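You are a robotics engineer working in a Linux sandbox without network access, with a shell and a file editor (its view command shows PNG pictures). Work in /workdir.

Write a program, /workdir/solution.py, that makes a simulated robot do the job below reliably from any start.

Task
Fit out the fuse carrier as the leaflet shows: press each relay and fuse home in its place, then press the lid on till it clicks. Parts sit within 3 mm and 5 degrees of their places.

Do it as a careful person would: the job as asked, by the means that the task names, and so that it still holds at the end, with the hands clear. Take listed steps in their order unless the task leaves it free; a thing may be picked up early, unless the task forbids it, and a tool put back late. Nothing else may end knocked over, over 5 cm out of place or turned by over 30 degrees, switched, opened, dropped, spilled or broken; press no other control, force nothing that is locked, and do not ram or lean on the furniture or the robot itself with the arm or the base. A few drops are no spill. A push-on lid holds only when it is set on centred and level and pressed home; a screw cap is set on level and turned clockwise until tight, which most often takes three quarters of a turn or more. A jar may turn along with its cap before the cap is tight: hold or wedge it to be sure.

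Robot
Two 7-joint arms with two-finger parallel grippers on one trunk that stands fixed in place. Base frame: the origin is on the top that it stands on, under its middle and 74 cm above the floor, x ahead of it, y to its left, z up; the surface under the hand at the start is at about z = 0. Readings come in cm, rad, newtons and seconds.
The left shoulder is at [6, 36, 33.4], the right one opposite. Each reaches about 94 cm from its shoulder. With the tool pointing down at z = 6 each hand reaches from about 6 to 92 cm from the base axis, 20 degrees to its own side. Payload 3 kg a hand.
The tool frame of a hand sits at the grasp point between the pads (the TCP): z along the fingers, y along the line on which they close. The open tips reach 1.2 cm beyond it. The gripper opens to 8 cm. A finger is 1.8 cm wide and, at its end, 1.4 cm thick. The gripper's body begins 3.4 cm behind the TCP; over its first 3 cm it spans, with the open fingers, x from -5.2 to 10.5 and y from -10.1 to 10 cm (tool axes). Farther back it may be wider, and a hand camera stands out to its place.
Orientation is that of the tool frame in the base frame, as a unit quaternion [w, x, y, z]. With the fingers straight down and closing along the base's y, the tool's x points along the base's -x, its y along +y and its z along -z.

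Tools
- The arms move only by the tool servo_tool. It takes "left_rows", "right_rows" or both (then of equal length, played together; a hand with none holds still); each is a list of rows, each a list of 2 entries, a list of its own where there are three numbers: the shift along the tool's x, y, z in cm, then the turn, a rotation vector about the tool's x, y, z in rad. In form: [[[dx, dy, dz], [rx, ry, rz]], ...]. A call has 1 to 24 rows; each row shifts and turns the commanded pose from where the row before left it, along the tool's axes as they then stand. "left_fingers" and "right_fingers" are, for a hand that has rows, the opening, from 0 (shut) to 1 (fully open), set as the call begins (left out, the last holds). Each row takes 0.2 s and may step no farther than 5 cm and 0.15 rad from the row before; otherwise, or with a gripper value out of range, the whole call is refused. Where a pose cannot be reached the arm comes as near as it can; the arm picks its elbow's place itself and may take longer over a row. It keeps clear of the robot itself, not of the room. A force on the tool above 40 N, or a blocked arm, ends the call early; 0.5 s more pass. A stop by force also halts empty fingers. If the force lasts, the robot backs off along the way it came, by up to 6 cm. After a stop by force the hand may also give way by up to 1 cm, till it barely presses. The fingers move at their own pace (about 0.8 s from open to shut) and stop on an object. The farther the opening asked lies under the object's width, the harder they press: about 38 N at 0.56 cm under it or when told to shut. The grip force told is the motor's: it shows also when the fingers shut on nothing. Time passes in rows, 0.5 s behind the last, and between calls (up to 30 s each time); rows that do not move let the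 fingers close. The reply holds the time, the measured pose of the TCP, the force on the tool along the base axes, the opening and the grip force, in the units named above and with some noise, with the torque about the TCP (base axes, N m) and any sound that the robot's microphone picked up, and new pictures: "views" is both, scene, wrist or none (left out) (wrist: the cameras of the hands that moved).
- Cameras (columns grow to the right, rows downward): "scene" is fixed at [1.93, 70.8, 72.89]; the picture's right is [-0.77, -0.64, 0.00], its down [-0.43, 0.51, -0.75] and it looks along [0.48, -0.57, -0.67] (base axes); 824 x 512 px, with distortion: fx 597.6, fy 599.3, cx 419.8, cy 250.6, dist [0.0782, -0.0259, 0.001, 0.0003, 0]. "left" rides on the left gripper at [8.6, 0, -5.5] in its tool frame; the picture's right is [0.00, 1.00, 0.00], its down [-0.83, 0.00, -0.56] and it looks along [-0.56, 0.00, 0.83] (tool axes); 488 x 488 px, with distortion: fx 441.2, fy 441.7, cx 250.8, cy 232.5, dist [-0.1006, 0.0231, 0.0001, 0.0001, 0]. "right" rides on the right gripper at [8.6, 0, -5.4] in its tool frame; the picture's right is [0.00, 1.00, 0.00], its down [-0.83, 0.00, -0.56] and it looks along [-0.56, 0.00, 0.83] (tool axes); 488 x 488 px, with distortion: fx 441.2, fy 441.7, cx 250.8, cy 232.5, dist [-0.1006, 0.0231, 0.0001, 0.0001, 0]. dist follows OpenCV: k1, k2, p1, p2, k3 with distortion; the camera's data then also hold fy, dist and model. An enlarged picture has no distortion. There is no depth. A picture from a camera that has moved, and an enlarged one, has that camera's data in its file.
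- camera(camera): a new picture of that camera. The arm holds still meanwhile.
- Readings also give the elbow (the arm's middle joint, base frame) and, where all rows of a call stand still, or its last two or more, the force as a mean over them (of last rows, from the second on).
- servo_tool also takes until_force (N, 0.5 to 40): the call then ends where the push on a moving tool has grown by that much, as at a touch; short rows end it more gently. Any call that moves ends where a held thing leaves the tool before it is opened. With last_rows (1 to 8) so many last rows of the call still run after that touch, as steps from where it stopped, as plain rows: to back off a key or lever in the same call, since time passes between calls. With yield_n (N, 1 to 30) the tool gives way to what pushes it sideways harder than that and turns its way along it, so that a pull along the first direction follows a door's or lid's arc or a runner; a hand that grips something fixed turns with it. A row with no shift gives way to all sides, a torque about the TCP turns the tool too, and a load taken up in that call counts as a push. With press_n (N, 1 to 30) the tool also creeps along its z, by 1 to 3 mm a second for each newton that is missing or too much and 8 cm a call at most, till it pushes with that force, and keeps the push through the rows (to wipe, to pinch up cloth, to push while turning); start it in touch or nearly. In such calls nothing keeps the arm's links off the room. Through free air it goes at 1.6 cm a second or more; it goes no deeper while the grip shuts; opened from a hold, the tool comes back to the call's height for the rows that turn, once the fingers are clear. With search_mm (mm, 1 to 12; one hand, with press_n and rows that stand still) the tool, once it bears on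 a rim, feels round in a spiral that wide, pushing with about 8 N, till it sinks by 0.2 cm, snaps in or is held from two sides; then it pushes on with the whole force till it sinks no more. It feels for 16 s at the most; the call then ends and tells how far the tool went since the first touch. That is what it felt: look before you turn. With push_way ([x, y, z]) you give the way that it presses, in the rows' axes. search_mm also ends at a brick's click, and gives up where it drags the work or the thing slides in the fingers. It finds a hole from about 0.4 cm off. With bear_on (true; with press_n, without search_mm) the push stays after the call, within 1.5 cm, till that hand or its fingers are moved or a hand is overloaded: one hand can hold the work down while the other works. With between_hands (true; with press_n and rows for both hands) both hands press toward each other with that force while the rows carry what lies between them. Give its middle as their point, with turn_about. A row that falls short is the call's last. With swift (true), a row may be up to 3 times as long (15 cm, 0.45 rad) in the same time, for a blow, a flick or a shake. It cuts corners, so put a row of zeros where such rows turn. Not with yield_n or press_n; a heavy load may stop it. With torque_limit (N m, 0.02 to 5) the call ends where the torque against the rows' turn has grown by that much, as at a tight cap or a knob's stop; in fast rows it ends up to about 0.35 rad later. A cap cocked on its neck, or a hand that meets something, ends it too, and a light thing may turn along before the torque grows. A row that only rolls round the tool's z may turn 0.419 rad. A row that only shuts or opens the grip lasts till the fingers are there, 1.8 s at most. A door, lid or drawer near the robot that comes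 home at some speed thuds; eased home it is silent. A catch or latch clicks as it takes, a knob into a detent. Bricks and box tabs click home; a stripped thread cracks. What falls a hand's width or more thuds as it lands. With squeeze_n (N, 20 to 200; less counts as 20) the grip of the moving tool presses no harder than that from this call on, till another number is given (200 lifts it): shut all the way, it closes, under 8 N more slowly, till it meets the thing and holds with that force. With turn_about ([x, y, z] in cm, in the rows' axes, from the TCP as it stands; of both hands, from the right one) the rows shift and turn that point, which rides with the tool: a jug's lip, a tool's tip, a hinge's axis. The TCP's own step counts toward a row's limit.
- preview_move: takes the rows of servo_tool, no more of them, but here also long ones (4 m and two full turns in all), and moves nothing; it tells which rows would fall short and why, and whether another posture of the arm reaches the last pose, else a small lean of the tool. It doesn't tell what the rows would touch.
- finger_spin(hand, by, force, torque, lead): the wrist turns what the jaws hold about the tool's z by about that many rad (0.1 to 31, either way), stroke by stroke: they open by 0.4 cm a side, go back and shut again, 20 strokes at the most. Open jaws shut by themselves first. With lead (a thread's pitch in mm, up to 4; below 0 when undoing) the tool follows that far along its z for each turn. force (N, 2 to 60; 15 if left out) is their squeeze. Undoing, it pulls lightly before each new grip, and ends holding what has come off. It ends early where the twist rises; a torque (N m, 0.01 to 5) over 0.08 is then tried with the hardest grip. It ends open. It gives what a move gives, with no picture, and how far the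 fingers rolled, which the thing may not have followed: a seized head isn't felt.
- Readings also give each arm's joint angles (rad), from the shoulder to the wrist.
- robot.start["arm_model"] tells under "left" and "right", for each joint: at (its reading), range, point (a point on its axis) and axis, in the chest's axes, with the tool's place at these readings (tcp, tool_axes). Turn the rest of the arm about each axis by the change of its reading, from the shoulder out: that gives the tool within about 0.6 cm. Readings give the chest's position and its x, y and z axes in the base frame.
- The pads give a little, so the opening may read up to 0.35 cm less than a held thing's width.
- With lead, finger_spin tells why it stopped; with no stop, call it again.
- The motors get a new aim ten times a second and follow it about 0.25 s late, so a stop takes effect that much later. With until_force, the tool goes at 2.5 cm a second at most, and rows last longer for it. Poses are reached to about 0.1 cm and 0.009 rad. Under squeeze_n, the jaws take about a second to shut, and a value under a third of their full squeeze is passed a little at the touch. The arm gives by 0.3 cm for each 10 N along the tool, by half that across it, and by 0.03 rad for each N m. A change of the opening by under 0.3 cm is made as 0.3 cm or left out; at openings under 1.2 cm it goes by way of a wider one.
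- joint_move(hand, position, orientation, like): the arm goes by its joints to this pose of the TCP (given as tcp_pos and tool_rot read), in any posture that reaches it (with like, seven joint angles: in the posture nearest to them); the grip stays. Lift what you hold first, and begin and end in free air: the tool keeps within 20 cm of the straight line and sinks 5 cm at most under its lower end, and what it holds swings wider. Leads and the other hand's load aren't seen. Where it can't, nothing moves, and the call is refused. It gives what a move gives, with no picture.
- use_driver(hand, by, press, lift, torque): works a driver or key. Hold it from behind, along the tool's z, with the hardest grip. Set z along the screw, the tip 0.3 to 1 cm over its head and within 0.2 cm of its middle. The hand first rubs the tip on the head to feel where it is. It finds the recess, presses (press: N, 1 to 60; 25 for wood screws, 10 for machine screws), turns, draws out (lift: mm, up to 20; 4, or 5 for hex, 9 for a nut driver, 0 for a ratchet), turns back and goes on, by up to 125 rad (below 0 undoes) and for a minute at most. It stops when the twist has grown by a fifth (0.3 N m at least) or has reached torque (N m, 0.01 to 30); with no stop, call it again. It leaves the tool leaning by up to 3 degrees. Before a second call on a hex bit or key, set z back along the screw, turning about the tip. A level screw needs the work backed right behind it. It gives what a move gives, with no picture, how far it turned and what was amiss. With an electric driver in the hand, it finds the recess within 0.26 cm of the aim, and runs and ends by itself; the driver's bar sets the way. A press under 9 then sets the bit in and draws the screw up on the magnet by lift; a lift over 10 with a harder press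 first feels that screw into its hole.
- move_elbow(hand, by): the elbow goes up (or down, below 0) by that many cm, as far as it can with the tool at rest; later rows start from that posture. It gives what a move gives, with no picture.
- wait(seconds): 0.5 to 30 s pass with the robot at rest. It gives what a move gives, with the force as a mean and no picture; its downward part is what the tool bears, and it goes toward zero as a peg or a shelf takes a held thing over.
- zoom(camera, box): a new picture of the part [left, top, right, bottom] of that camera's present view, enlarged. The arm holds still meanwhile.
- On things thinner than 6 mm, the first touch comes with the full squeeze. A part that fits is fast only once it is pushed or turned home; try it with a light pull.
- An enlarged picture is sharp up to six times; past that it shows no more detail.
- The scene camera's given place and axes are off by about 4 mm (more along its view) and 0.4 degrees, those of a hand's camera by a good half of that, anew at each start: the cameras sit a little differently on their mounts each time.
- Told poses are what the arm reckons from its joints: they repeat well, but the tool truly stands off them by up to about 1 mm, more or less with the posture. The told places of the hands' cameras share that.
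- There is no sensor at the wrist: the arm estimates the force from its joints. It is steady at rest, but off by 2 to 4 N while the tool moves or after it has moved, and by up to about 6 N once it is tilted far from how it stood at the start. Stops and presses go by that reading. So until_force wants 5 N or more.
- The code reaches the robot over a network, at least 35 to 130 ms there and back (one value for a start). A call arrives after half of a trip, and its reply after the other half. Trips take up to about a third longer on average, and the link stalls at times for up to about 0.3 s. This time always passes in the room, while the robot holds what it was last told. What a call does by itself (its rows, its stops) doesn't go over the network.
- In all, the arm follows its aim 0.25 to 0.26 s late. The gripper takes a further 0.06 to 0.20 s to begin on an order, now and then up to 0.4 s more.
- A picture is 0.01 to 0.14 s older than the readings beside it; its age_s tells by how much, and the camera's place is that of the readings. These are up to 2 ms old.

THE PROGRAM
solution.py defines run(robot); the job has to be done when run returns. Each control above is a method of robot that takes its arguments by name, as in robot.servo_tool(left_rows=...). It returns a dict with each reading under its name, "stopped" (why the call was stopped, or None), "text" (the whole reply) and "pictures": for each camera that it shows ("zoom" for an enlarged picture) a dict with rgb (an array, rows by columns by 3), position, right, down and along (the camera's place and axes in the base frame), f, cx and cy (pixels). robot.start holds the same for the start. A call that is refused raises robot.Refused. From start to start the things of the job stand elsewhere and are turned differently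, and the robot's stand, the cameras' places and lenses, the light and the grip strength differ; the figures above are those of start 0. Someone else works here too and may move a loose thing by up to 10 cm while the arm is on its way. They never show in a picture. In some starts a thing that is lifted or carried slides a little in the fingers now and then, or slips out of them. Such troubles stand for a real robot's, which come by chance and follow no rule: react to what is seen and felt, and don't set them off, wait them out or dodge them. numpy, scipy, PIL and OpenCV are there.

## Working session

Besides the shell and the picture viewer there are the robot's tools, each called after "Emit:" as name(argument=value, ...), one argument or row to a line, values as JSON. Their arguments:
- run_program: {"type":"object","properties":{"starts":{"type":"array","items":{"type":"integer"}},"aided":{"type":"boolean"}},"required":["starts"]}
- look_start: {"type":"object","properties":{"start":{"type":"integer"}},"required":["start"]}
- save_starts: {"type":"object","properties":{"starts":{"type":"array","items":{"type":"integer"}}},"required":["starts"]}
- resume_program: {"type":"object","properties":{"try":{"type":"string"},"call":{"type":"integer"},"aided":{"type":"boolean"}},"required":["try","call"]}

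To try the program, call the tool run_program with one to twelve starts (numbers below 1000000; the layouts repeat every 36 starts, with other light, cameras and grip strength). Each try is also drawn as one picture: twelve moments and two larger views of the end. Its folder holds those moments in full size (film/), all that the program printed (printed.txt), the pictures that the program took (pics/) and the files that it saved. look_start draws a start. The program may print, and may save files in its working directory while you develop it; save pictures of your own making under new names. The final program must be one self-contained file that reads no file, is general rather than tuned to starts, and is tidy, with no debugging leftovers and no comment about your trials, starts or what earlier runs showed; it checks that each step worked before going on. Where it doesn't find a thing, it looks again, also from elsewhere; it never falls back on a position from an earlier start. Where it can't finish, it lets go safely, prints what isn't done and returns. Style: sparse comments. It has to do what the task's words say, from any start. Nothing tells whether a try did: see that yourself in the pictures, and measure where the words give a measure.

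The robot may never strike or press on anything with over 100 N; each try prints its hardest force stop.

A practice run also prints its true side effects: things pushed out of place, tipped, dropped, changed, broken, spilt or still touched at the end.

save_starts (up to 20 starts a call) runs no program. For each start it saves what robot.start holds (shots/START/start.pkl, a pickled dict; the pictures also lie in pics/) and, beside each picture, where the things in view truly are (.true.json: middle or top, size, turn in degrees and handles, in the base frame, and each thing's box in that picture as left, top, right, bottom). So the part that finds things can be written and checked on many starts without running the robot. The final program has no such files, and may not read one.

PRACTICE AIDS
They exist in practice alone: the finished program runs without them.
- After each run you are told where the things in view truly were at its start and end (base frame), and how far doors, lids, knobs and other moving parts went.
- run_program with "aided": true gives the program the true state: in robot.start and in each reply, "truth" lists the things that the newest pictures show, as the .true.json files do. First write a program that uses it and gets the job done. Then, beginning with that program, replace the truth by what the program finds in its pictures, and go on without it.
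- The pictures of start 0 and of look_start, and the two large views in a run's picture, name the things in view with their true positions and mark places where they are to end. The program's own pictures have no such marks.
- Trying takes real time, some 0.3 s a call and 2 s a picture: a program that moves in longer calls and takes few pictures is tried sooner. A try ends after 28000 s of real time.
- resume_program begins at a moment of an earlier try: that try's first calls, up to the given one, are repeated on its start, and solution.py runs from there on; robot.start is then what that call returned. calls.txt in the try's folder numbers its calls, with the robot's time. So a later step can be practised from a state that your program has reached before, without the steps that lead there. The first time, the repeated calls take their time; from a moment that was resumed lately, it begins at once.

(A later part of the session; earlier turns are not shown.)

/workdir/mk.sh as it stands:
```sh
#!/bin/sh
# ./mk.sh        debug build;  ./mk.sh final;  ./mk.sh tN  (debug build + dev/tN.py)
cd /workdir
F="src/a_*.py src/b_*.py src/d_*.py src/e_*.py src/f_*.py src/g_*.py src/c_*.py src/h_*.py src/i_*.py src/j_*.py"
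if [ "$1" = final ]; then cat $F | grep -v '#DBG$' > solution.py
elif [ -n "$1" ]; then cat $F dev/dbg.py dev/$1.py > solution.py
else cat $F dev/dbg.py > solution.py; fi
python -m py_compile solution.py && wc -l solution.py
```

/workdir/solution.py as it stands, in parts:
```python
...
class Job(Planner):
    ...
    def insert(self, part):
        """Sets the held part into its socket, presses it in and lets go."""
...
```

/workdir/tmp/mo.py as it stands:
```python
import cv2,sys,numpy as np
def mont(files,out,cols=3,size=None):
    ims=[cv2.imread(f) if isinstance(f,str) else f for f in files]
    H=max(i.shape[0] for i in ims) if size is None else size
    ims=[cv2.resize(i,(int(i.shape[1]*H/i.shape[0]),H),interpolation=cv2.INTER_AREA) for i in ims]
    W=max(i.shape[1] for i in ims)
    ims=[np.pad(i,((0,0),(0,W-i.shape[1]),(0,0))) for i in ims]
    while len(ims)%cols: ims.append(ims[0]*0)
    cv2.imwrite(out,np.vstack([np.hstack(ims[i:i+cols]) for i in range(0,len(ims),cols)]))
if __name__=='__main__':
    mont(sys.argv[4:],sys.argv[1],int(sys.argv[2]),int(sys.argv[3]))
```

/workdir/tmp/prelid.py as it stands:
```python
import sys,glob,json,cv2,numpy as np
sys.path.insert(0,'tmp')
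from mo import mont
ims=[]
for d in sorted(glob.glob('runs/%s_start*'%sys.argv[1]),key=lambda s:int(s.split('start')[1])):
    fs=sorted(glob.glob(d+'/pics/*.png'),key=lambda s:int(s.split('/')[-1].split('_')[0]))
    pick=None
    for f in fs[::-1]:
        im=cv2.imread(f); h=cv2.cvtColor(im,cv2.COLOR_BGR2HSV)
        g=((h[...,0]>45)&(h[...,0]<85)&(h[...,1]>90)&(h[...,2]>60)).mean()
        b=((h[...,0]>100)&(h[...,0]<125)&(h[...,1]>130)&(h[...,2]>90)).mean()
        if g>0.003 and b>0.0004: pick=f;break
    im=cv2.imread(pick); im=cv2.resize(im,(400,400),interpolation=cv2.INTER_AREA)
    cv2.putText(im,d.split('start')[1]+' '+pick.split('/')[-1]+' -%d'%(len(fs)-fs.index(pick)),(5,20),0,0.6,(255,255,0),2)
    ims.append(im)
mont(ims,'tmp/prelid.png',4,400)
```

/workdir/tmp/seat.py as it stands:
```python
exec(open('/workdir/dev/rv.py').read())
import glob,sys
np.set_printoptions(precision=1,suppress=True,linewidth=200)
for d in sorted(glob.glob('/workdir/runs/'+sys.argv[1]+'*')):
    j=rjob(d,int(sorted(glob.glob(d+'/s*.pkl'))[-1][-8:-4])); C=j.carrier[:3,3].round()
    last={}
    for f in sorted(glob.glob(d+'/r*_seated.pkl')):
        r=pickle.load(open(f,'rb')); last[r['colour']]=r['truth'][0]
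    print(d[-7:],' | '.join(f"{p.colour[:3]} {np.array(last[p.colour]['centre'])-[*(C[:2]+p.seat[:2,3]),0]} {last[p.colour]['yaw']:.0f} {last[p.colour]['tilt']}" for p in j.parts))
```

Emit:
run_program(
  starts=[115,124,1032,1033,1034,1035,1036,1037,1038,1039,1041,1042],
  aided=true,
)

```text
start 115: the program ran to its end; ended at 793 s after 620 calls; force stops 0; side effects: none; picture: runs/042_start115/film.png
truly, at the start (base frame, cm): green fan relay middle [12.5, -20.2, 1.8], turned -180.0 degrees; yellow fuel relay middle [24.1, 7.6, 1.4], turned -9.0 degrees; grey horn relay middle [25.5, 2.0, 1.4], turned -106.0 degrees; red maxi fuse middle [23.7, -28.7, 0.4], turned 31.0 degrees; blue maxi fuse middle [6.2, -10.1, 0.4], turned 60.0 degrees; orange maxi fuse middle [1.7, -19.4, 0.4], turned 124.0 degrees; fuse carrier lid middle [36.4, -44.1, 3.1], turned -39.0 degrees; leaflet middle [43.7, -2.5, 13.3], turned -105.0 degrees
truly, at the end (base frame, cm): fuse carrier lid middle [20.0, -12.0, 6.2], turned 90.0 degrees
the yellow FUEL relay is not where it was
the left arm has no posture for that place
All parts are home and the lid has clicked shut.

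start 124: the program ran to its end; ended at 671 s after 519 calls; force stops 0; side effects: none; picture: runs/042_start124/film.png
truly, at the start (base frame, cm): green fan relay middle [13.6, 18.0, 1.4], turned 106.0 degrees; yellow fuel relay middle [27.4, -0.9, 1.4], turned -41.0 degrees; grey horn relay middle [27.4, 23.2, 1.9], turned 40.0 degrees; red maxi fuse middle [33.8, -2.0, 0.4], turned 93.0 degrees; blue maxi fuse middle [18.5, -24.6, 0.4], turned 174.0 degrees; orange maxi fuse middle [14.9, 9.7, 0.4], turned 98.0 degrees; fuse carrier lid middle [40.0, -14.8, 3.1], turned 133.0 degrees; leaflet middle [54.9, 27.0, 13.3], turned -77.0 degrees
truly, at the end (base frame, cm): fuse carrier lid middle [30.0, 13.0, 6.2], turned 90.0 degrees; drive gear middle [25.0, -91.0, 3.7], turned -77.0 degrees; idler gear middle [25.0, -98.5, 3.2], turned -77.0 degrees; pump cover middle [35.5, -99.5, 2.3], turned -90.0 degrees
All parts are home and the lid has clicked shut.

start 1032: the program ran to its end; ended at 783 s after 637 calls; force stops 0; side effects: none; picture: runs/042_start1032/film.png
truly, at the start (base frame, cm): green fan relay middle [11.2, 14.3, 1.4], turned -141.0 degrees; yellow fuel relay middle [45.2, 9.5, 1.4], turned -1.0 degrees; grey horn relay middle [36.9, -3.1, 1.4], turned 174.0 degrees; red maxi fuse middle [37.8, -34.8, 0.4], turned 180.0 degrees; blue maxi fuse middle [37.8, -12.8, 0.7], turned 4.0 degrees; orange maxi fuse middle [22.7, -21.9, 0.8], turned -170.0 degrees; fuse carrier lid middle [44.3, -51.4, 3.1], turned 154.0 degrees; leaflet middle [54.6, -16.6, 13.3], turned -97.0 degrees
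truly, at the end (base frame, cm): fuse carrier lid middle [30.0, -17.0, 6.2], turned -90.0 degrees
the yellow FUEL relay has slipped out
the right arm could not travel: the right arm did not arrive (stopped 
the yellow FUEL relay has slipped out
the green FAN relay is not where it was
the right arm has no posture for that place
the right arm could not travel: the right arm did not arrive (stopped 
the blue 60 A fuse has slipped out
All parts are home and the lid has clicked shut.

start 1033: the program ran to its end; ended at 598 s after 506 calls; force stops 0; side effects: none; picture: runs/042_start1033/film.png
truly, at the start (base frame, cm): green fan relay middle [28.5, 20.0, 1.4], turned -56.0 degrees; yellow fuel relay middle [11.7, -0.9, 1.4], turned 153.0 degrees; grey horn relay middle [15.3, 6.3, 1.4], turned -172.0 degrees; red maxi fuse middle [27.6, -21.4, 0.4], turned 57.0 degrees; blue maxi fuse middle [22.4, -16.8, 0.9], turned -95.0 degrees; orange maxi fuse middle [33.5, -44.9, 0.4], turned -112.0 degrees; fuse carrier lid middle [44.5, -31.4, 3.1], turned 115.0 degrees; leaflet middle [46.7, 3.8, 13.3], turned -83.0 degrees
truly, at the end (base frame, cm): fuse carrier lid middle [25.0, -7.0, 6.2], turned 90.0 degrees
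the right arm has no posture for that place
the right arm has no posture for that place
All parts are home and the lid has clicked shut.

start 1034: the program ran to its end; ended at 672 s after 530 calls; force stops 0; side effects: none; picture: runs/042_start1034/film.png
truly, at the start (base frame, cm): yellow fuel relay middle [11.4, 7.2, 1.4], turned 109.0 degrees; grey horn relay middle [16.6, 16.7, 1.4], turned -86.0 degrees; red maxi fuse middle [33.1, -2.7, 0.4], turned 131.0 degrees; blue maxi fuse middle [15.6, -19.5, 0.4], turned 162.0 degrees; orange maxi fuse middle [29.4, -15.0, 0.4], turned 35.0 degrees; fuse carrier lid middle [47.0, -14.7, 3.1], turned 110.0 degrees; leaflet middle [47.3, 27.0, 13.3], turned -87.0 degrees
truly, at the end (base frame, cm): fuse carrier lid middle [30.0, 13.0, 6.2], turned 90.0 degrees; drive gear middle [25.0, -91.0, 3.7], turned -77.0 degrees; idler gear middle [25.0, -98.5, 3.2], turned -77.0 degrees; pump cover middle [35.5, -99.5, 2.3], turned -90.0 degrees
All parts are home and the lid has clicked shut.

start 1035: the program ran to its end; ended at 915 s after 635 calls; force stops 0; side effects: none; picture: runs/042_start1035/film.png
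truly, at the start (base frame, cm): green fan relay middle [9.5, 24.9, 1.4], turned -10.0 degrees; yellow fuel relay middle [10.7, -9.3, 1.4], turned -149.0 degrees; grey horn relay middle [19.9, 9.2, 1.9], turned 77.0 degrees; red maxi fuse middle [35.1, -16.2, 0.4], turned 89.0 degrees; blue maxi fuse middle [1.7, -14.7, 0.4], turned 90.0 degrees; orange maxi fuse middle [26.5, -23.8, 0.4], turned 3.0 degrees; fuse carrier lid middle [42.4, -29.8, 3.1], turned -11.0 degrees; leaflet middle [48.2, 11.0, 13.3], turned -89.0 degrees
truly, at the end (base frame, cm): fuse carrier lid middle [25.0, -2.0, 6.2], turned 90.0 degrees
the right hand did not close squarely on the blue 60 A fuse
the right arm has no posture for that place
All parts are home and the lid has clicked shut.

start 1036: the program ran to its end; ended at 586 s after 484 calls; force stops 0; side effects: none; picture: runs/042_start1036/film.png
truly, at the start (base frame, cm): green fan relay middle [37.8, 20.6, 1.4], turned -44.0 degrees; yellow fuel relay middle [17.5, 17.9, 1.4], turned -1.0 degrees; grey horn relay middle [10.3, 20.5, 1.4], turned -91.0 degrees; red maxi fuse middle [27.1, -37.7, 0.4], turned -166.0 degrees; blue maxi fuse middle [17.5, -1.9, 0.4], turned 178.0 degrees; orange maxi fuse middle [8.1, -16.2, 0.4], turned -9.0 degrees; fuse carrier lid middle [39.2, -20.8, 3.1], turned -106.0 degrees; leaflet middle [56.2, 15.3, 13.3], turned -102.0 degrees
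truly, at the end (base frame, cm): green fan relay middle [32.4, 7.6, 5.2], turned -90.0 degrees; fuse carrier lid middle [30.0, 3.0, 6.2], turned -90.0 degrees; drive gear middle [25.0, -101.0, 3.7], turned -77.0 degrees
All parts are home and the lid has clicked shut.

start 1037: the program ran to its end; ended at 774 s after 609 calls; force stops 0; side effects: none; picture: runs/042_start1037/film.png
truly, at the start (base frame, cm): green fan relay middle [34.8, 28.5, 1.4], turned -145.0 degrees; yellow fuel relay middle [4.4, 8.4, 1.4], turned 16.0 degrees; grey horn relay middle [37.2, 19.0, 1.4], turned 165.0 degrees; red maxi fuse middle [11.6, -4.8, 0.4], turned -112.0 degrees; blue maxi fuse middle [11.6, -15.4, 0.4], turned -178.0 degrees; orange maxi fuse middle [22.7, 5.3, 0.8], turned -23.0 degrees; fuse carrier lid middle [41.0, -20.2, 3.1], turned 17.0 degrees; leaflet middle [54.3, 13.4, 13.3], turned -99.0 degrees
truly, at the end (base frame, cm): fuse carrier lid middle [30.0, 3.0, 6.2], turned 90.0 degrees; drive gear middle [25.0, -101.0, 3.7], turned -77.0 degrees
the right arm could not travel: the right arm did not arrive (stopped 
the yellow FUEL relay has slipped out
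the grey HORN relay has slipped out
All parts are home and the lid has clicked shut.

start 1038: the program ran to its end; ended at 858 s after 629 calls; force stops 0; side effects: none; picture: runs/042_start1038/film.png
truly, at the start (base frame, cm): green fan relay middle [28.3, 14.1, 1.4], turned 66.0 degrees; yellow fuel relay middle [7.5, 15.8, 1.4], turned -47.0 degrees; grey horn relay middle [10.7, 22.3, 1.4], turned 30.0 degrees; red maxi fuse middle [7.7, -23.9, 0.4], turned -9.0 degrees; blue maxi fuse middle [11.0, -17.8, 0.4], turned 142.0 degrees; orange maxi fuse middle [11.2, -5.6, 0.4], turned -1.0 degrees; fuse carrier lid middle [41.9, -22.9, 3.1], turned 7.0 degrees; leaflet middle [50.8, 12.4, 13.3], turned -77.0 degrees
truly, at the end (base frame, cm): fuse carrier lid middle [25.0, -2.0, 6.2], turned -90.0 degrees
the left hand fell short by 5.4 cm (stopped in row 3 (left hand): the 
the left arm could not travel: the left arm did not arrive (stopped (l
the orange 40 A fuse has slipped out
the right hand did not close squarely on the orange 40 A fuse
All parts are home and the lid has clicked shut.

start 1039: the program ran to its end; ended at 669 s after 540 calls; force stops 1, the hardest at 40 N; side effects: none; picture: runs/042_start1039/film.png
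truly, at the start (base frame, cm): green fan relay middle [18.1, 4.8, 1.4], turned -63.0 degrees; yellow fuel relay middle [10.7, 15.9, 1.4], turned -82.0 degrees; grey horn relay middle [16.5, 10.9, 1.4], turned -110.0 degrees; red maxi fuse middle [37.0, -38.5, 0.4], turned -62.0 degrees; blue maxi fuse middle [22.0, -10.6, 0.6], turned 46.0 degrees; orange maxi fuse middle [42.6, -5.6, 0.4], turned -113.0 degrees; fuse carrier lid middle [48.0, -36.4, 3.1], turned 80.0 degrees; leaflet middle [56.1, -0.3, 13.3], turned -87.0 degrees
truly, at the end (base frame, cm): fuse carrier lid middle [30.0, -7.0, 6.2], turned 90.0 degrees
FS   [308] se l {'until': 14.0, 'press': 6.
All parts are home and the lid has clicked shut.

start 1041: the program ran to its end; ended at 955 s after 749 calls; force stops 0; side effects: none; picture: runs/042_start1041/film.png
truly, at the start (base frame, cm): green fan relay middle [30.7, 13.0, 1.4], turned 168.0 degrees; yellow fuel relay middle [3.9, 20.2, 1.4], turned -155.0 degrees; grey horn relay middle [10.2, 6.1, 1.4], turned -9.0 degrees; red maxi fuse middle [7.9, -16.6, 0.4], turned 85.0 degrees; blue maxi fuse middle [32.2, 8.1, 0.4], turned 51.0 degrees; orange maxi fuse middle [14.7, -9.3, 0.4], turned -156.0 degrees; fuse carrier lid middle [38.1, -34.7, 3.1], turned 126.0 degrees; leaflet middle [48.2, 5.4, 13.3], turned -92.0 degrees
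truly, at the end (base frame, cm): fuse carrier lid middle [25.0, -7.0, 6.2], turned 90.0 degrees
the grey HORN relay has slipped out
the right arm has no posture for that place
the right arm could not travel: the right arm did not arrive (stopped 
the orange 40 A fuse has slipped out
the right arm could not travel: the right arm did not arrive (stopped 
the orange 40 A fuse has slipped out
All parts are home and the lid has clicked shut.

start 1042: the program ran to its end; ended at 800 s after 597 calls; force stops 1, the hardest at 40 N; side effects: none; picture: runs/042_start1042/film.png
truly, at the start (base frame, cm): green fan relay middle [17.2, -4.5, 1.7], turned -180.0 degrees; yellow fuel relay middle [8.8, 22.9, 1.4], turned -121.0 degrees; grey horn relay middle [21.3, 16.4, 2.5], turned -134.0 degrees; red maxi fuse middle [11.6, -12.6, 0.4], turned 16.0 degrees; blue maxi fuse middle [32.7, -6.1, 0.7], turned -166.0 degrees; orange maxi fuse middle [11.5, -3.4, 0.4], turned 34.0 degrees; fuse carrier lid middle [31.6, -43.7, 3.1], turned 127.0 degrees; leaflet middle [51.4, -1.8, 13.3], turned -105.0 degrees
truly, at the end (base frame, cm): fuse carrier lid middle [25.0, -7.0, 6.2], turned -90.0 degrees
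the yellow FUEL relay has slipped out
FS   [246] se r {'until': 14.0, 'press': 6.
the left arm has no posture for that place
All parts are home and the lid has clicked shut.
```

```bash
cd /workdir && OMP_NUM_THREADS=1 python tmp/seat.py 042 2>&1 | tail -12 | sed 's/  */ /g'; ./mk.sh final && cmp solution.py tmp/final_v1.py && echo same && python tmp/lint.py
```

```text
art1032 yel [0. 0. 5.2] -90 0 | gre [0. 0. 5.2] -90 0 | gre [0. 0. 5.2] -89 0 | blu [0. 0. 4.9] 90 0 | red [0. 0. 4.9] 90 0 | ora [0. 0. 4.9] 90 0
art1033 yel [0. 0. 5.2] -90 0 | gre [0. 0. 5.2] -90 1 | gre [0. 0. 5.2] -90 0 | blu [0. 0. 4.9] 90 0 | red [0. 0.1 4.9] 90 0 | ora [0. 0. 4.9] 90 0
art1034 yel [0. 0. 5.2] -90 1 | gre [0. 0. 5.2] -90 1 | gre [0. 0. 5.2] -89 0 | blu [0. 0.1 4.9] 90 0 | red [0. 0.1 4.9] 90 0 | ora [0. 0. 4.9] 90 0
art1035 yel [0. 0. 5.2] -90 0 | gre [0. 0. 5.2] -90 1 | gre [0. 0. 5.2] -90 0 | blu [0. 0. 4.9] 90 0 | red [0. 0. 4.9] 90 0 | ora [0. 0. 4.9] 90 0
art1036 yel [0. 0. 5.2] -90 0 | gre [0. 0. 5.2] -90 1 | gre [ 0. -0. 5.2] -91 0 | blu [0. 0. 4.9] 90 0 | red [ 0. -0.1 4.9] 90 1 | ora [0. 0.1 4.9] 90 1
art1037 yel [0. 0. 5.2] -90 0 | gre [0. 0. 5.2] -90 0 | gre [ 0. -0. 5.2] -90 0 | blu [0. 0. 4.9] 90 0 | red [0. 0. 4.9] 90 0 | ora [ 0. -0. 4.9] 90 0
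art1038 yel [0. 0. 5.2] -90 0 | gre [0. 0. 5.2] -90 0 | gre [0. 0. 5.2] -90 0 | blu [0. 0. 4.9] 90 2 | red [0. 0. 4.9] 90 0 | ora [0. 0. 4.9] -90 0
art1039 yel [0. 0. 5.2] -90 1 | gre [0. 0. 5.2] -90 0 | gre [0. 0. 5.2] -90 1 | blu [0. 0. 4.9] 90 1 | red [0. 0. 4.9] 90 0 | ora [ 0. -0.1 4.9] 90 1
art1041 yel [0. 0. 5.2] -90 2 | gre [0. 0. 5.2] -89 0 | gre [0. 0. 5.2] -90 0 | blu [0. 0. 4.9] 90 0 | red [ 0. -0.1 4.9] 90 1 | ora [0. 0. 4.9] -90 1
art1042 yel [0. 0. 5.2] -90 0 | gre [0. 0. 5.2] -90 1 | gre [0. 0. 5.2] -90 1 | blu [ 0. -0.1 4.9] 90 1 | red [0. 0.1 4.9] 90 0 | ora [0. 0. 4.9] 90 0
tart115 yel [0. 0. 5.2] -90 0 | gre [0. 0. 5.2] -90 0 | gre [0. 0. 5.2] -90 0 | blu [0. 0. 4.9] 90 0 | red [0. 0.1 4.9] 90 0 | ora [ 0. -0.1 4.9] 90 2
tart124 yel [0. 0. 5.2] -90 0 | gre [0. 0. 5.2] -90 0 | gre [0. 0. 5.2] -90 0 | blu [0. 0. 4.9] 90 0 | red [0. 0.1 4.9] 90 1 | ora [0. 0. 4.9] 90 0
2285 solution.py
same
long []
[] []
```

Emit:
run_program(
  starts=[132,133,134,135,136,137,138,139,140,141,142,143],
)

```text
start 132: the program ran to its end; ended at 696 s after 552 calls; force stops 0; side effects: none; picture: runs/043_start132/film.png
truly, at the start (base frame, cm): green fan relay middle [11.2, 14.3, 1.4], turned -141.0 degrees; yellow fuel relay middle [45.2, 9.5, 1.4], turned -1.0 degrees; grey horn relay middle [36.9, -3.1, 1.4], turned 174.0 degrees; red maxi fuse middle [37.8, -34.8, 0.4], turned 180.0 degrees; blue maxi fuse middle [37.8, -12.8, 0.7], turned 4.0 degrees; fuse carrier lid middle [44.3, -51.4, 3.1], turned 154.0 degrees; leaflet middle [54.6, -16.6, 13.3], turned -97.0 degrees
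truly, at the end (base frame, cm): fuse carrier lid middle [30.0, -17.0, 6.2], turned 90.0 degrees
All parts are home and the lid has clicked shut.

start 133: the program ran to its end; ended at 628 s after 521 calls; force stops 1, the hardest at 40 N; side effects: none; picture: runs/043_start133/film.png
truly, at the start (base frame, cm): green fan relay middle [28.5, 20.0, 1.4], turned -56.0 degrees; yellow fuel relay middle [11.7, -0.9, 1.4], turned 153.0 degrees; grey horn relay middle [15.3, 6.3, 1.4], turned -172.0 degrees; red maxi fuse middle [27.6, -21.4, 0.4], turned 57.0 degrees; blue maxi fuse middle [22.4, -16.8, 0.9], turned -95.0 degrees; orange maxi fuse middle [33.5, -44.9, 0.4], turned -112.0 degrees; fuse carrier lid middle [44.5, -31.4, 3.1], turned 115.0 degrees; leaflet middle [46.7, 3.8, 13.3], turned -83.0 degrees
truly, at the end (base frame, cm): fuse carrier lid middle [25.0, -7.0, 6.2], turned 90.0 degrees
Trying again: the left hand did not close squarely on the blue 60 A fuse
All parts are home and the lid has clicked shut.

start 134: the program ran to its end; ended at 640 s after 526 calls; force stops 0; side effects: none; picture: runs/043_start134/film.png
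truly, at the start (base frame, cm): green fan relay middle [29.2, 50.3, 1.4], turned -154.0 degrees; yellow fuel relay middle [11.4, 7.2, 1.4], turned 109.0 degrees; grey horn relay middle [16.6, 16.7, 1.4], turned -86.0 degrees; red maxi fuse middle [33.1, -2.7, 0.4], turned 131.0 degrees; blue maxi fuse middle [15.6, -19.5, 0.4], turned 162.0 degrees; orange maxi fuse middle [29.4, -15.0, 0.4], turned 35.0 degrees; fuse carrier lid middle [47.0, -14.7, 3.1], turned 110.0 degrees; leaflet middle [47.3, 27.0, 13.3], turned -87.0 degrees
truly, at the end (base frame, cm): fuse carrier lid middle [30.0, 13.0, 6.2], turned 90.0 degrees; drive gear middle [25.0, -91.0, 3.7], turned -77.0 degrees; idler gear middle [25.0, -98.5, 3.2], turned -77.0 degrees
Trying again: the yellow FUEL relay is not where it was
Trying again: the right arm has no posture for that place
Trying again: the right arm has no posture for that place
All parts are home and the lid has clicked shut.

start 135: the program ran to its end; ended at 859 s after 597 calls; force stops 1, the hardest at 40 N; side effects: none; picture: runs/043_start135/film.png
truly, at the start (base frame, cm): green fan relay middle [9.5, 24.9, 1.4], turned -10.0 degrees; yellow fuel relay middle [10.7, -9.3, 1.4], turned -149.0 degrees; grey horn relay middle [19.9, 9.2, 1.9], turned 77.0 degrees; red maxi fuse middle [35.1, -16.2, 0.4], turned 89.0 degrees; blue maxi fuse middle [1.7, -14.7, 0.4], turned 90.0 degrees; orange maxi fuse middle [26.5, -23.8, 0.4], turned 3.0 degrees; fuse carrier lid middle [42.4, -29.8, 3.1], turned -11.0 degrees; leaflet middle [48.2, 11.0, 13.3], turned -89.0 degrees
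truly, at the end (base frame, cm): fuse carrier lid middle [25.0, -2.0, 6.2], turned -90.0 degrees
Trying again: the left hand did not close squarely on the blue 60 A fuse
Trying again: the right arm could not travel: no clear way
All parts are home and the lid has clicked shut.

start 136: the program ran to its end; ended at 645 s after 496 calls; force stops 0; side effects: none; picture: runs/043_start136/film.png
truly, at the start (base frame, cm): green fan relay middle [37.8, 20.7, 1.4], turned -44.0 degrees; yellow fuel relay middle [17.5, 17.9, 1.4], turned -1.0 degrees; grey horn relay middle [10.3, 20.5, 1.4], turned -90.0 degrees; red maxi fuse middle [27.1, -37.7, 0.4], turned -166.0 degrees; blue maxi fuse middle [17.5, -1.9, 0.4], turned 178.0 degrees; orange maxi fuse middle [8.1, -16.2, 0.4], turned -9.0 degrees; fuse carrier lid middle [39.2, -20.8, 3.1], turned -106.0 degrees; leaflet middle [56.2, 15.4, 13.3], turned -102.0 degrees
truly, at the end (base frame, cm): green fan relay middle [32.4, 7.6, 5.2], turned -90.0 degrees; fuse carrier lid middle [30.0, 3.0, 6.2], turned -90.0 degrees; drive gear middle [25.0, -101.0, 3.7], turned -77.0 degrees
Trying again: the grey HORN relay is not where it was
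All parts are home and the lid has clicked shut.

start 137: the program ran to its end; ended at 715 s after 560 calls; force stops 0; side effects: none; picture: runs/043_start137/film.png
truly, at the start (base frame, cm): green fan relay middle [34.8, 28.5, 1.4], turned -145.0 degrees; grey horn relay middle [37.2, 19.0, 1.4], turned 165.0 degrees; red maxi fuse middle [11.6, -4.8, 0.4], turned -112.0 degrees; blue maxi fuse middle [11.6, -15.4, 0.4], turned -178.0 degrees; orange maxi fuse middle [22.7, 5.3, 0.8], turned -23.0 degrees; fuse carrier lid middle [41.0, -20.2, 3.1], turned 17.0 degrees; leaflet middle [54.3, 13.4, 13.3], turned -99.0 degrees
truly, at the end (base frame, cm): fuse carrier lid middle [30.0, 3.0, 6.2], turned 90.0 degrees; drive gear middle [25.0, -101.0, 3.7], turned -77.0 degrees
All parts are home and the lid has clicked shut.

start 138: the program ran to its end; ended at 783 s after 611 calls; force stops 0; side effects: none; picture: runs/043_start138/film.png
truly, at the start (base frame, cm): green fan relay middle [28.3, 14.1, 1.4], turned 66.0 degrees; yellow fuel relay middle [7.5, 15.8, 1.4], turned -47.0 degrees; grey horn relay middle [10.7, 22.3, 1.4], turned 30.0 degrees; red maxi fuse middle [7.7, -23.9, 0.4], turned -9.0 degrees; blue maxi fuse middle [11.0, -17.8, 0.4], turned 142.0 degrees; orange maxi fuse middle [11.2, -5.6, 0.4], turned -1.0 degrees; fuse carrier lid middle [41.9, -22.9, 3.1], turned 7.0 degrees; leaflet middle [50.8, 12.4, 13.3], turned -77.0 degrees
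truly, at the end (base frame, cm): fuse carrier lid middle [25.0, -2.0, 6.2], turned -90.0 degrees
Trying again: the left arm cannot get there
All parts are home and the lid has clicked shut.

start 139: the program ran to its end; ended at 664 s after 537 calls; force stops 0; side effects: none; picture: runs/043_start139/film.png
truly, at the start (base frame, cm): green fan relay middle [18.1, 4.8, 1.4], turned -63.0 degrees; yellow fuel relay middle [10.7, 15.9, 1.4], turned -82.0 degrees; grey horn relay middle [16.5, 10.9, 1.4], turned -110.0 degrees; red maxi fuse middle [37.0, -38.5, 0.4], turned -62.0 degrees; blue maxi fuse middle [22.0, -10.6, 0.6], turned 46.0 degrees; orange maxi fuse middle [42.6, -5.6, 0.4], turned -113.0 degrees; fuse carrier lid middle [48.0, -36.4, 3.1], turned 80.0 degrees; leaflet middle [56.1, -0.3, 13.3], turned -87.0 degrees
truly, at the end (base frame, cm): orange maxi fuse middle [27.2, -11.7, 4.9], turned 90.0 degrees; fuse carrier lid middle [30.0, -7.0, 6.2], turned 90.0 degrees
All parts are home and the lid has clicked shut.

start 140: the program ran to its end; ended at 649 s after 537 calls; force stops 0; side effects: none; picture: runs/043_start140/film.png
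truly, at the start (base frame, cm): green fan relay middle [22.7, 23.9, 1.8], turned 178.0 degrees; yellow fuel relay middle [31.9, 1.9, 1.8], turned -90.0 degrees; grey horn relay middle [38.1, 12.7, 1.6], turned 0.0 degrees; red maxi fuse middle [17.4, 5.3, 0.4], turned -20.0 degrees; blue maxi fuse middle [30.5, -4.5, 0.4], turned -173.0 degrees; orange maxi fuse middle [15.9, -16.6, 0.4], turned -168.0 degrees; fuse carrier lid middle [35.5, -18.5, 3.1], turned 66.0 degrees; leaflet middle [53.2, 22.9, 13.3], turned -86.0 degrees
truly, at the end (base frame, cm): fuse carrier lid middle [30.0, 13.0, 6.2], turned 90.0 degrees; drive gear middle [25.0, -91.0, 3.7], turned -77.0 degrees; idler gear middle [25.0, -98.5, 3.2], turned -77.0 degrees
Trying again: the left arm could not travel: the left arm did not arrive (stopped (left hand): the held thing left the tool; the commanded pose is now the measured one)
Trying again: the lid has slipped out
All parts are home and the lid has clicked shut.

start 141: the program ran to its end; ended at 828 s after 638 calls; force stops 0; side effects: none; picture: runs/043_start141/film.png
truly, at the start (base frame, cm): green fan relay middle [30.7, 13.0, 1.4], turned 168.0 degrees; yellow fuel relay middle [3.9, 20.2, 1.4], turned -155.0 degrees; grey horn relay middle [10.2, 6.1, 1.4], turned -9.0 degrees; red maxi fuse middle [7.9, -16.6, 0.4], turned 85.0 degrees; blue maxi fuse middle [32.2, 8.1, 0.4], turned 51.0 degrees; orange maxi fuse middle [14.7, -9.3, 0.4], turned -156.0 degrees; fuse carrier lid middle [38.1, -34.7, 3.1], turned 126.0 degrees; leaflet middle [48.2, 5.4, 13.3], turned -92.0 degrees
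truly, at the end (base frame, cm): fuse carrier lid middle [25.0, -7.0, 6.2], turned 90.0 degrees
Trying again: the right arm has no posture for that place
All parts are home and the lid has clicked shut.

start 142: the program ran to its end; ended at 798 s after 632 calls; force stops 2, the hardest at 40 N; side effects: none; picture: runs/043_start142/film.png
truly, at the start (base frame, cm): green fan relay middle [17.2, -4.5, 1.7], turned -180.0 degrees; grey horn relay middle [21.3, 16.4, 2.5], turned -134.0 degrees; red maxi fuse middle [11.6, -12.6, 0.4], turned 16.0 degrees; blue maxi fuse middle [32.7, -6.1, 0.7], turned -166.0 degrees; orange maxi fuse middle [11.5, -3.4, 0.4], turned 34.0 degrees; fuse carrier lid middle [31.6, -43.7, 3.1], turned 127.0 degrees; leaflet middle [51.4, -1.8, 13.3], turned -105.0 degrees
truly, at the end (base frame, cm): fuse carrier lid middle [25.0, -7.0, 6.2], turned -90.0 degrees
Trying again: the left arm has no posture for that place
Trying again: the right hand did not close squarely on the handle of the lid
All parts are home and the lid has clicked shut.

start 143: the program ran to its end; ended at 643 s after 523 calls; force stops 1, the hardest at 40 N; side effects: none; picture: runs/043_start143/film.png
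truly, at the start (base frame, cm): green fan relay middle [37.1, 30.9, 1.4], turned 68.0 degrees; yellow fuel relay middle [14.5, 21.9, 1.4], turned -80.0 degrees; grey horn relay middle [36.4, 40.8, 1.4], turned 75.0 degrees; red maxi fuse middle [39.4, -13.0, 0.4], turned 108.0 degrees; blue maxi fuse middle [12.3, -18.1, 0.4], turned -47.0 degrees; orange maxi fuse middle [42.6, -2.6, 0.4], turned -92.0 degrees; fuse carrier lid middle [37.3, -26.9, 3.1], turned -120.0 degrees; leaflet middle [54.4, 12.3, 13.3], turned -90.0 degrees
truly, at the end (base frame, cm): fuse carrier lid middle [30.0, 3.0, 6.2], turned -90.0 degrees; drive gear middle [25.0, -101.0, 3.7], turned -77.0 degrees
All parts are home and the lid has clicked shut.
```

```bash
cd /workdir && sed -i 's/if g>0.003 and b>0.0004/if g>0.003 and b>0.0001/' tmp/prelid.py && python tmp/prelid.py 043 && python - <<'EOF'
import glob,cv2,sys
sys.path.insert(0,'tmp')
from mo import mont
ims=[]
for d in sorted(glob.glob('runs/043_start*')):
    im=cv2.imread(sorted(glob.glob(d+'/film/*.png'))[-1]); cv2.putText(im,d[-3:],(8,36),0,1.2,(255,255,0),3); ims.append(im)
mont(ims,'tmp/ends.png',4,280)
EOF
grep -c "slipped out" runs/039_start*/printed.txt runs/041_start*/printed.txt runs/043_start*/printed.txt | grep -v ':0'; grep -l "slid in\|squarely\|did not find its socket\|did not land" runs/039_start*/printed.txt runs/041_start*/printed.txt runs/043_start*/printed.txt | wc -l; cmp solution.py runs/043_start143/solution.py && echo final in place
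```

```text
runs/039_start117/printed.txt:1
runs/039_start118/printed.txt:1
runs/041_start123/printed.txt:4
runs/041_start129/printed.txt:1
runs/043_start140/printed.txt:1
10
final in place
```

View /workdir/tmp/prelid.png

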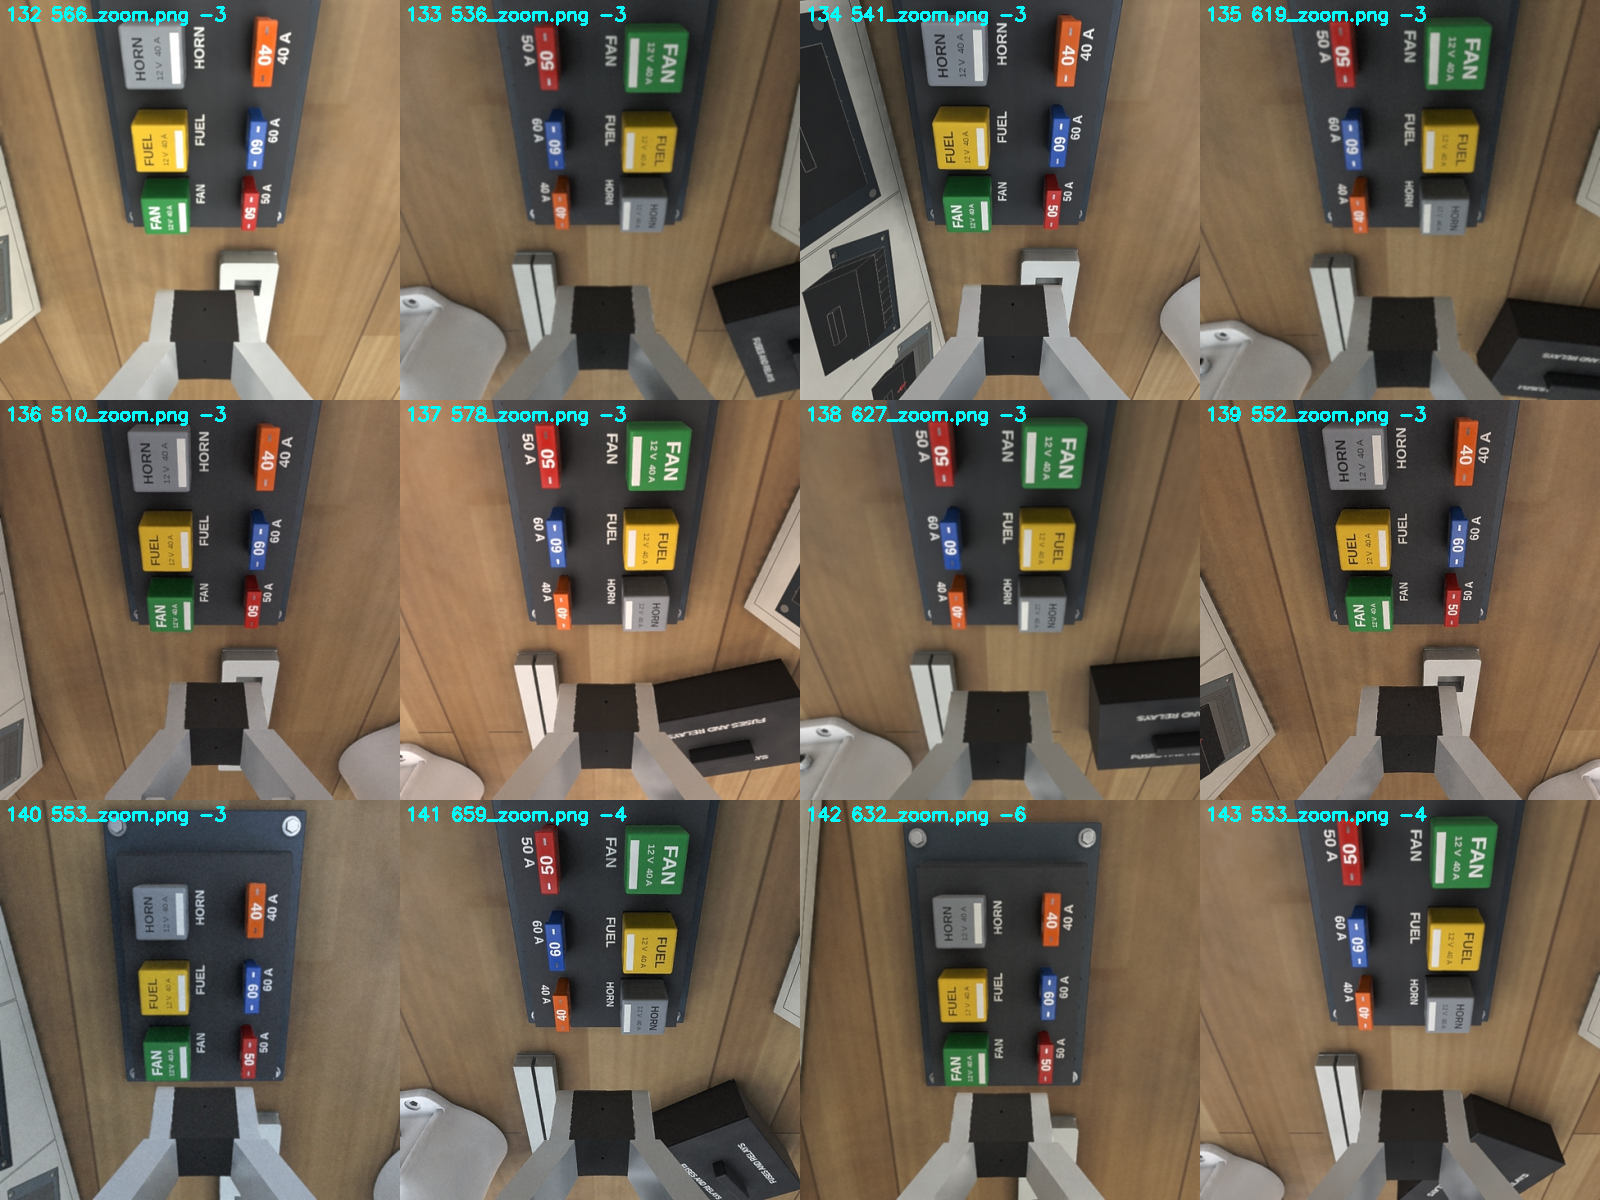

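View /workdir/tmp/ends.png

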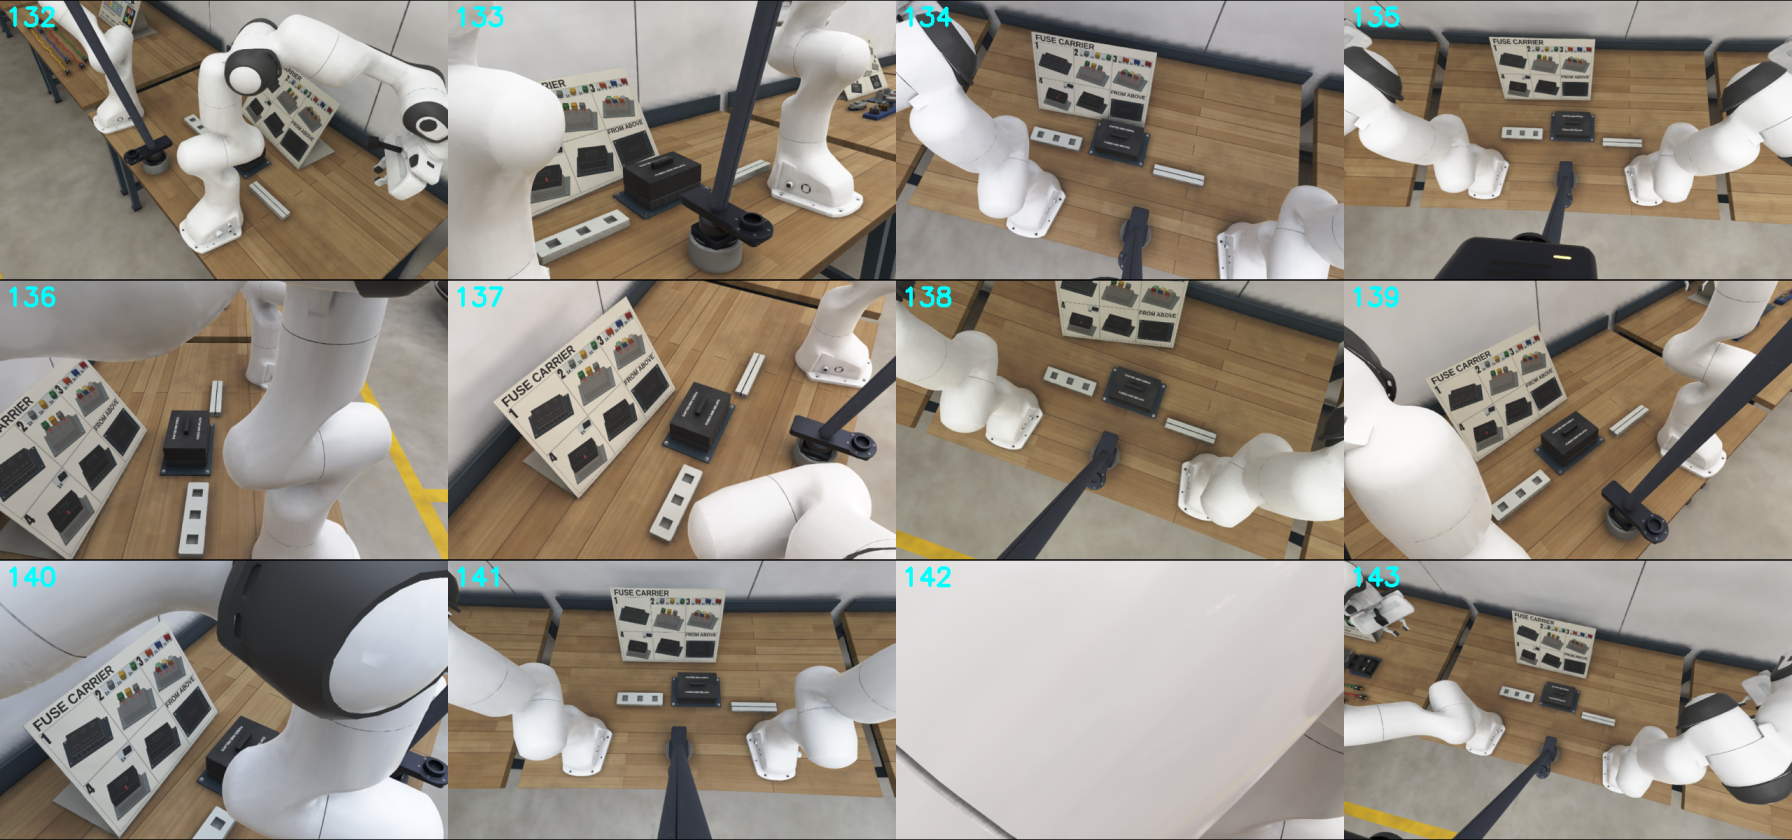

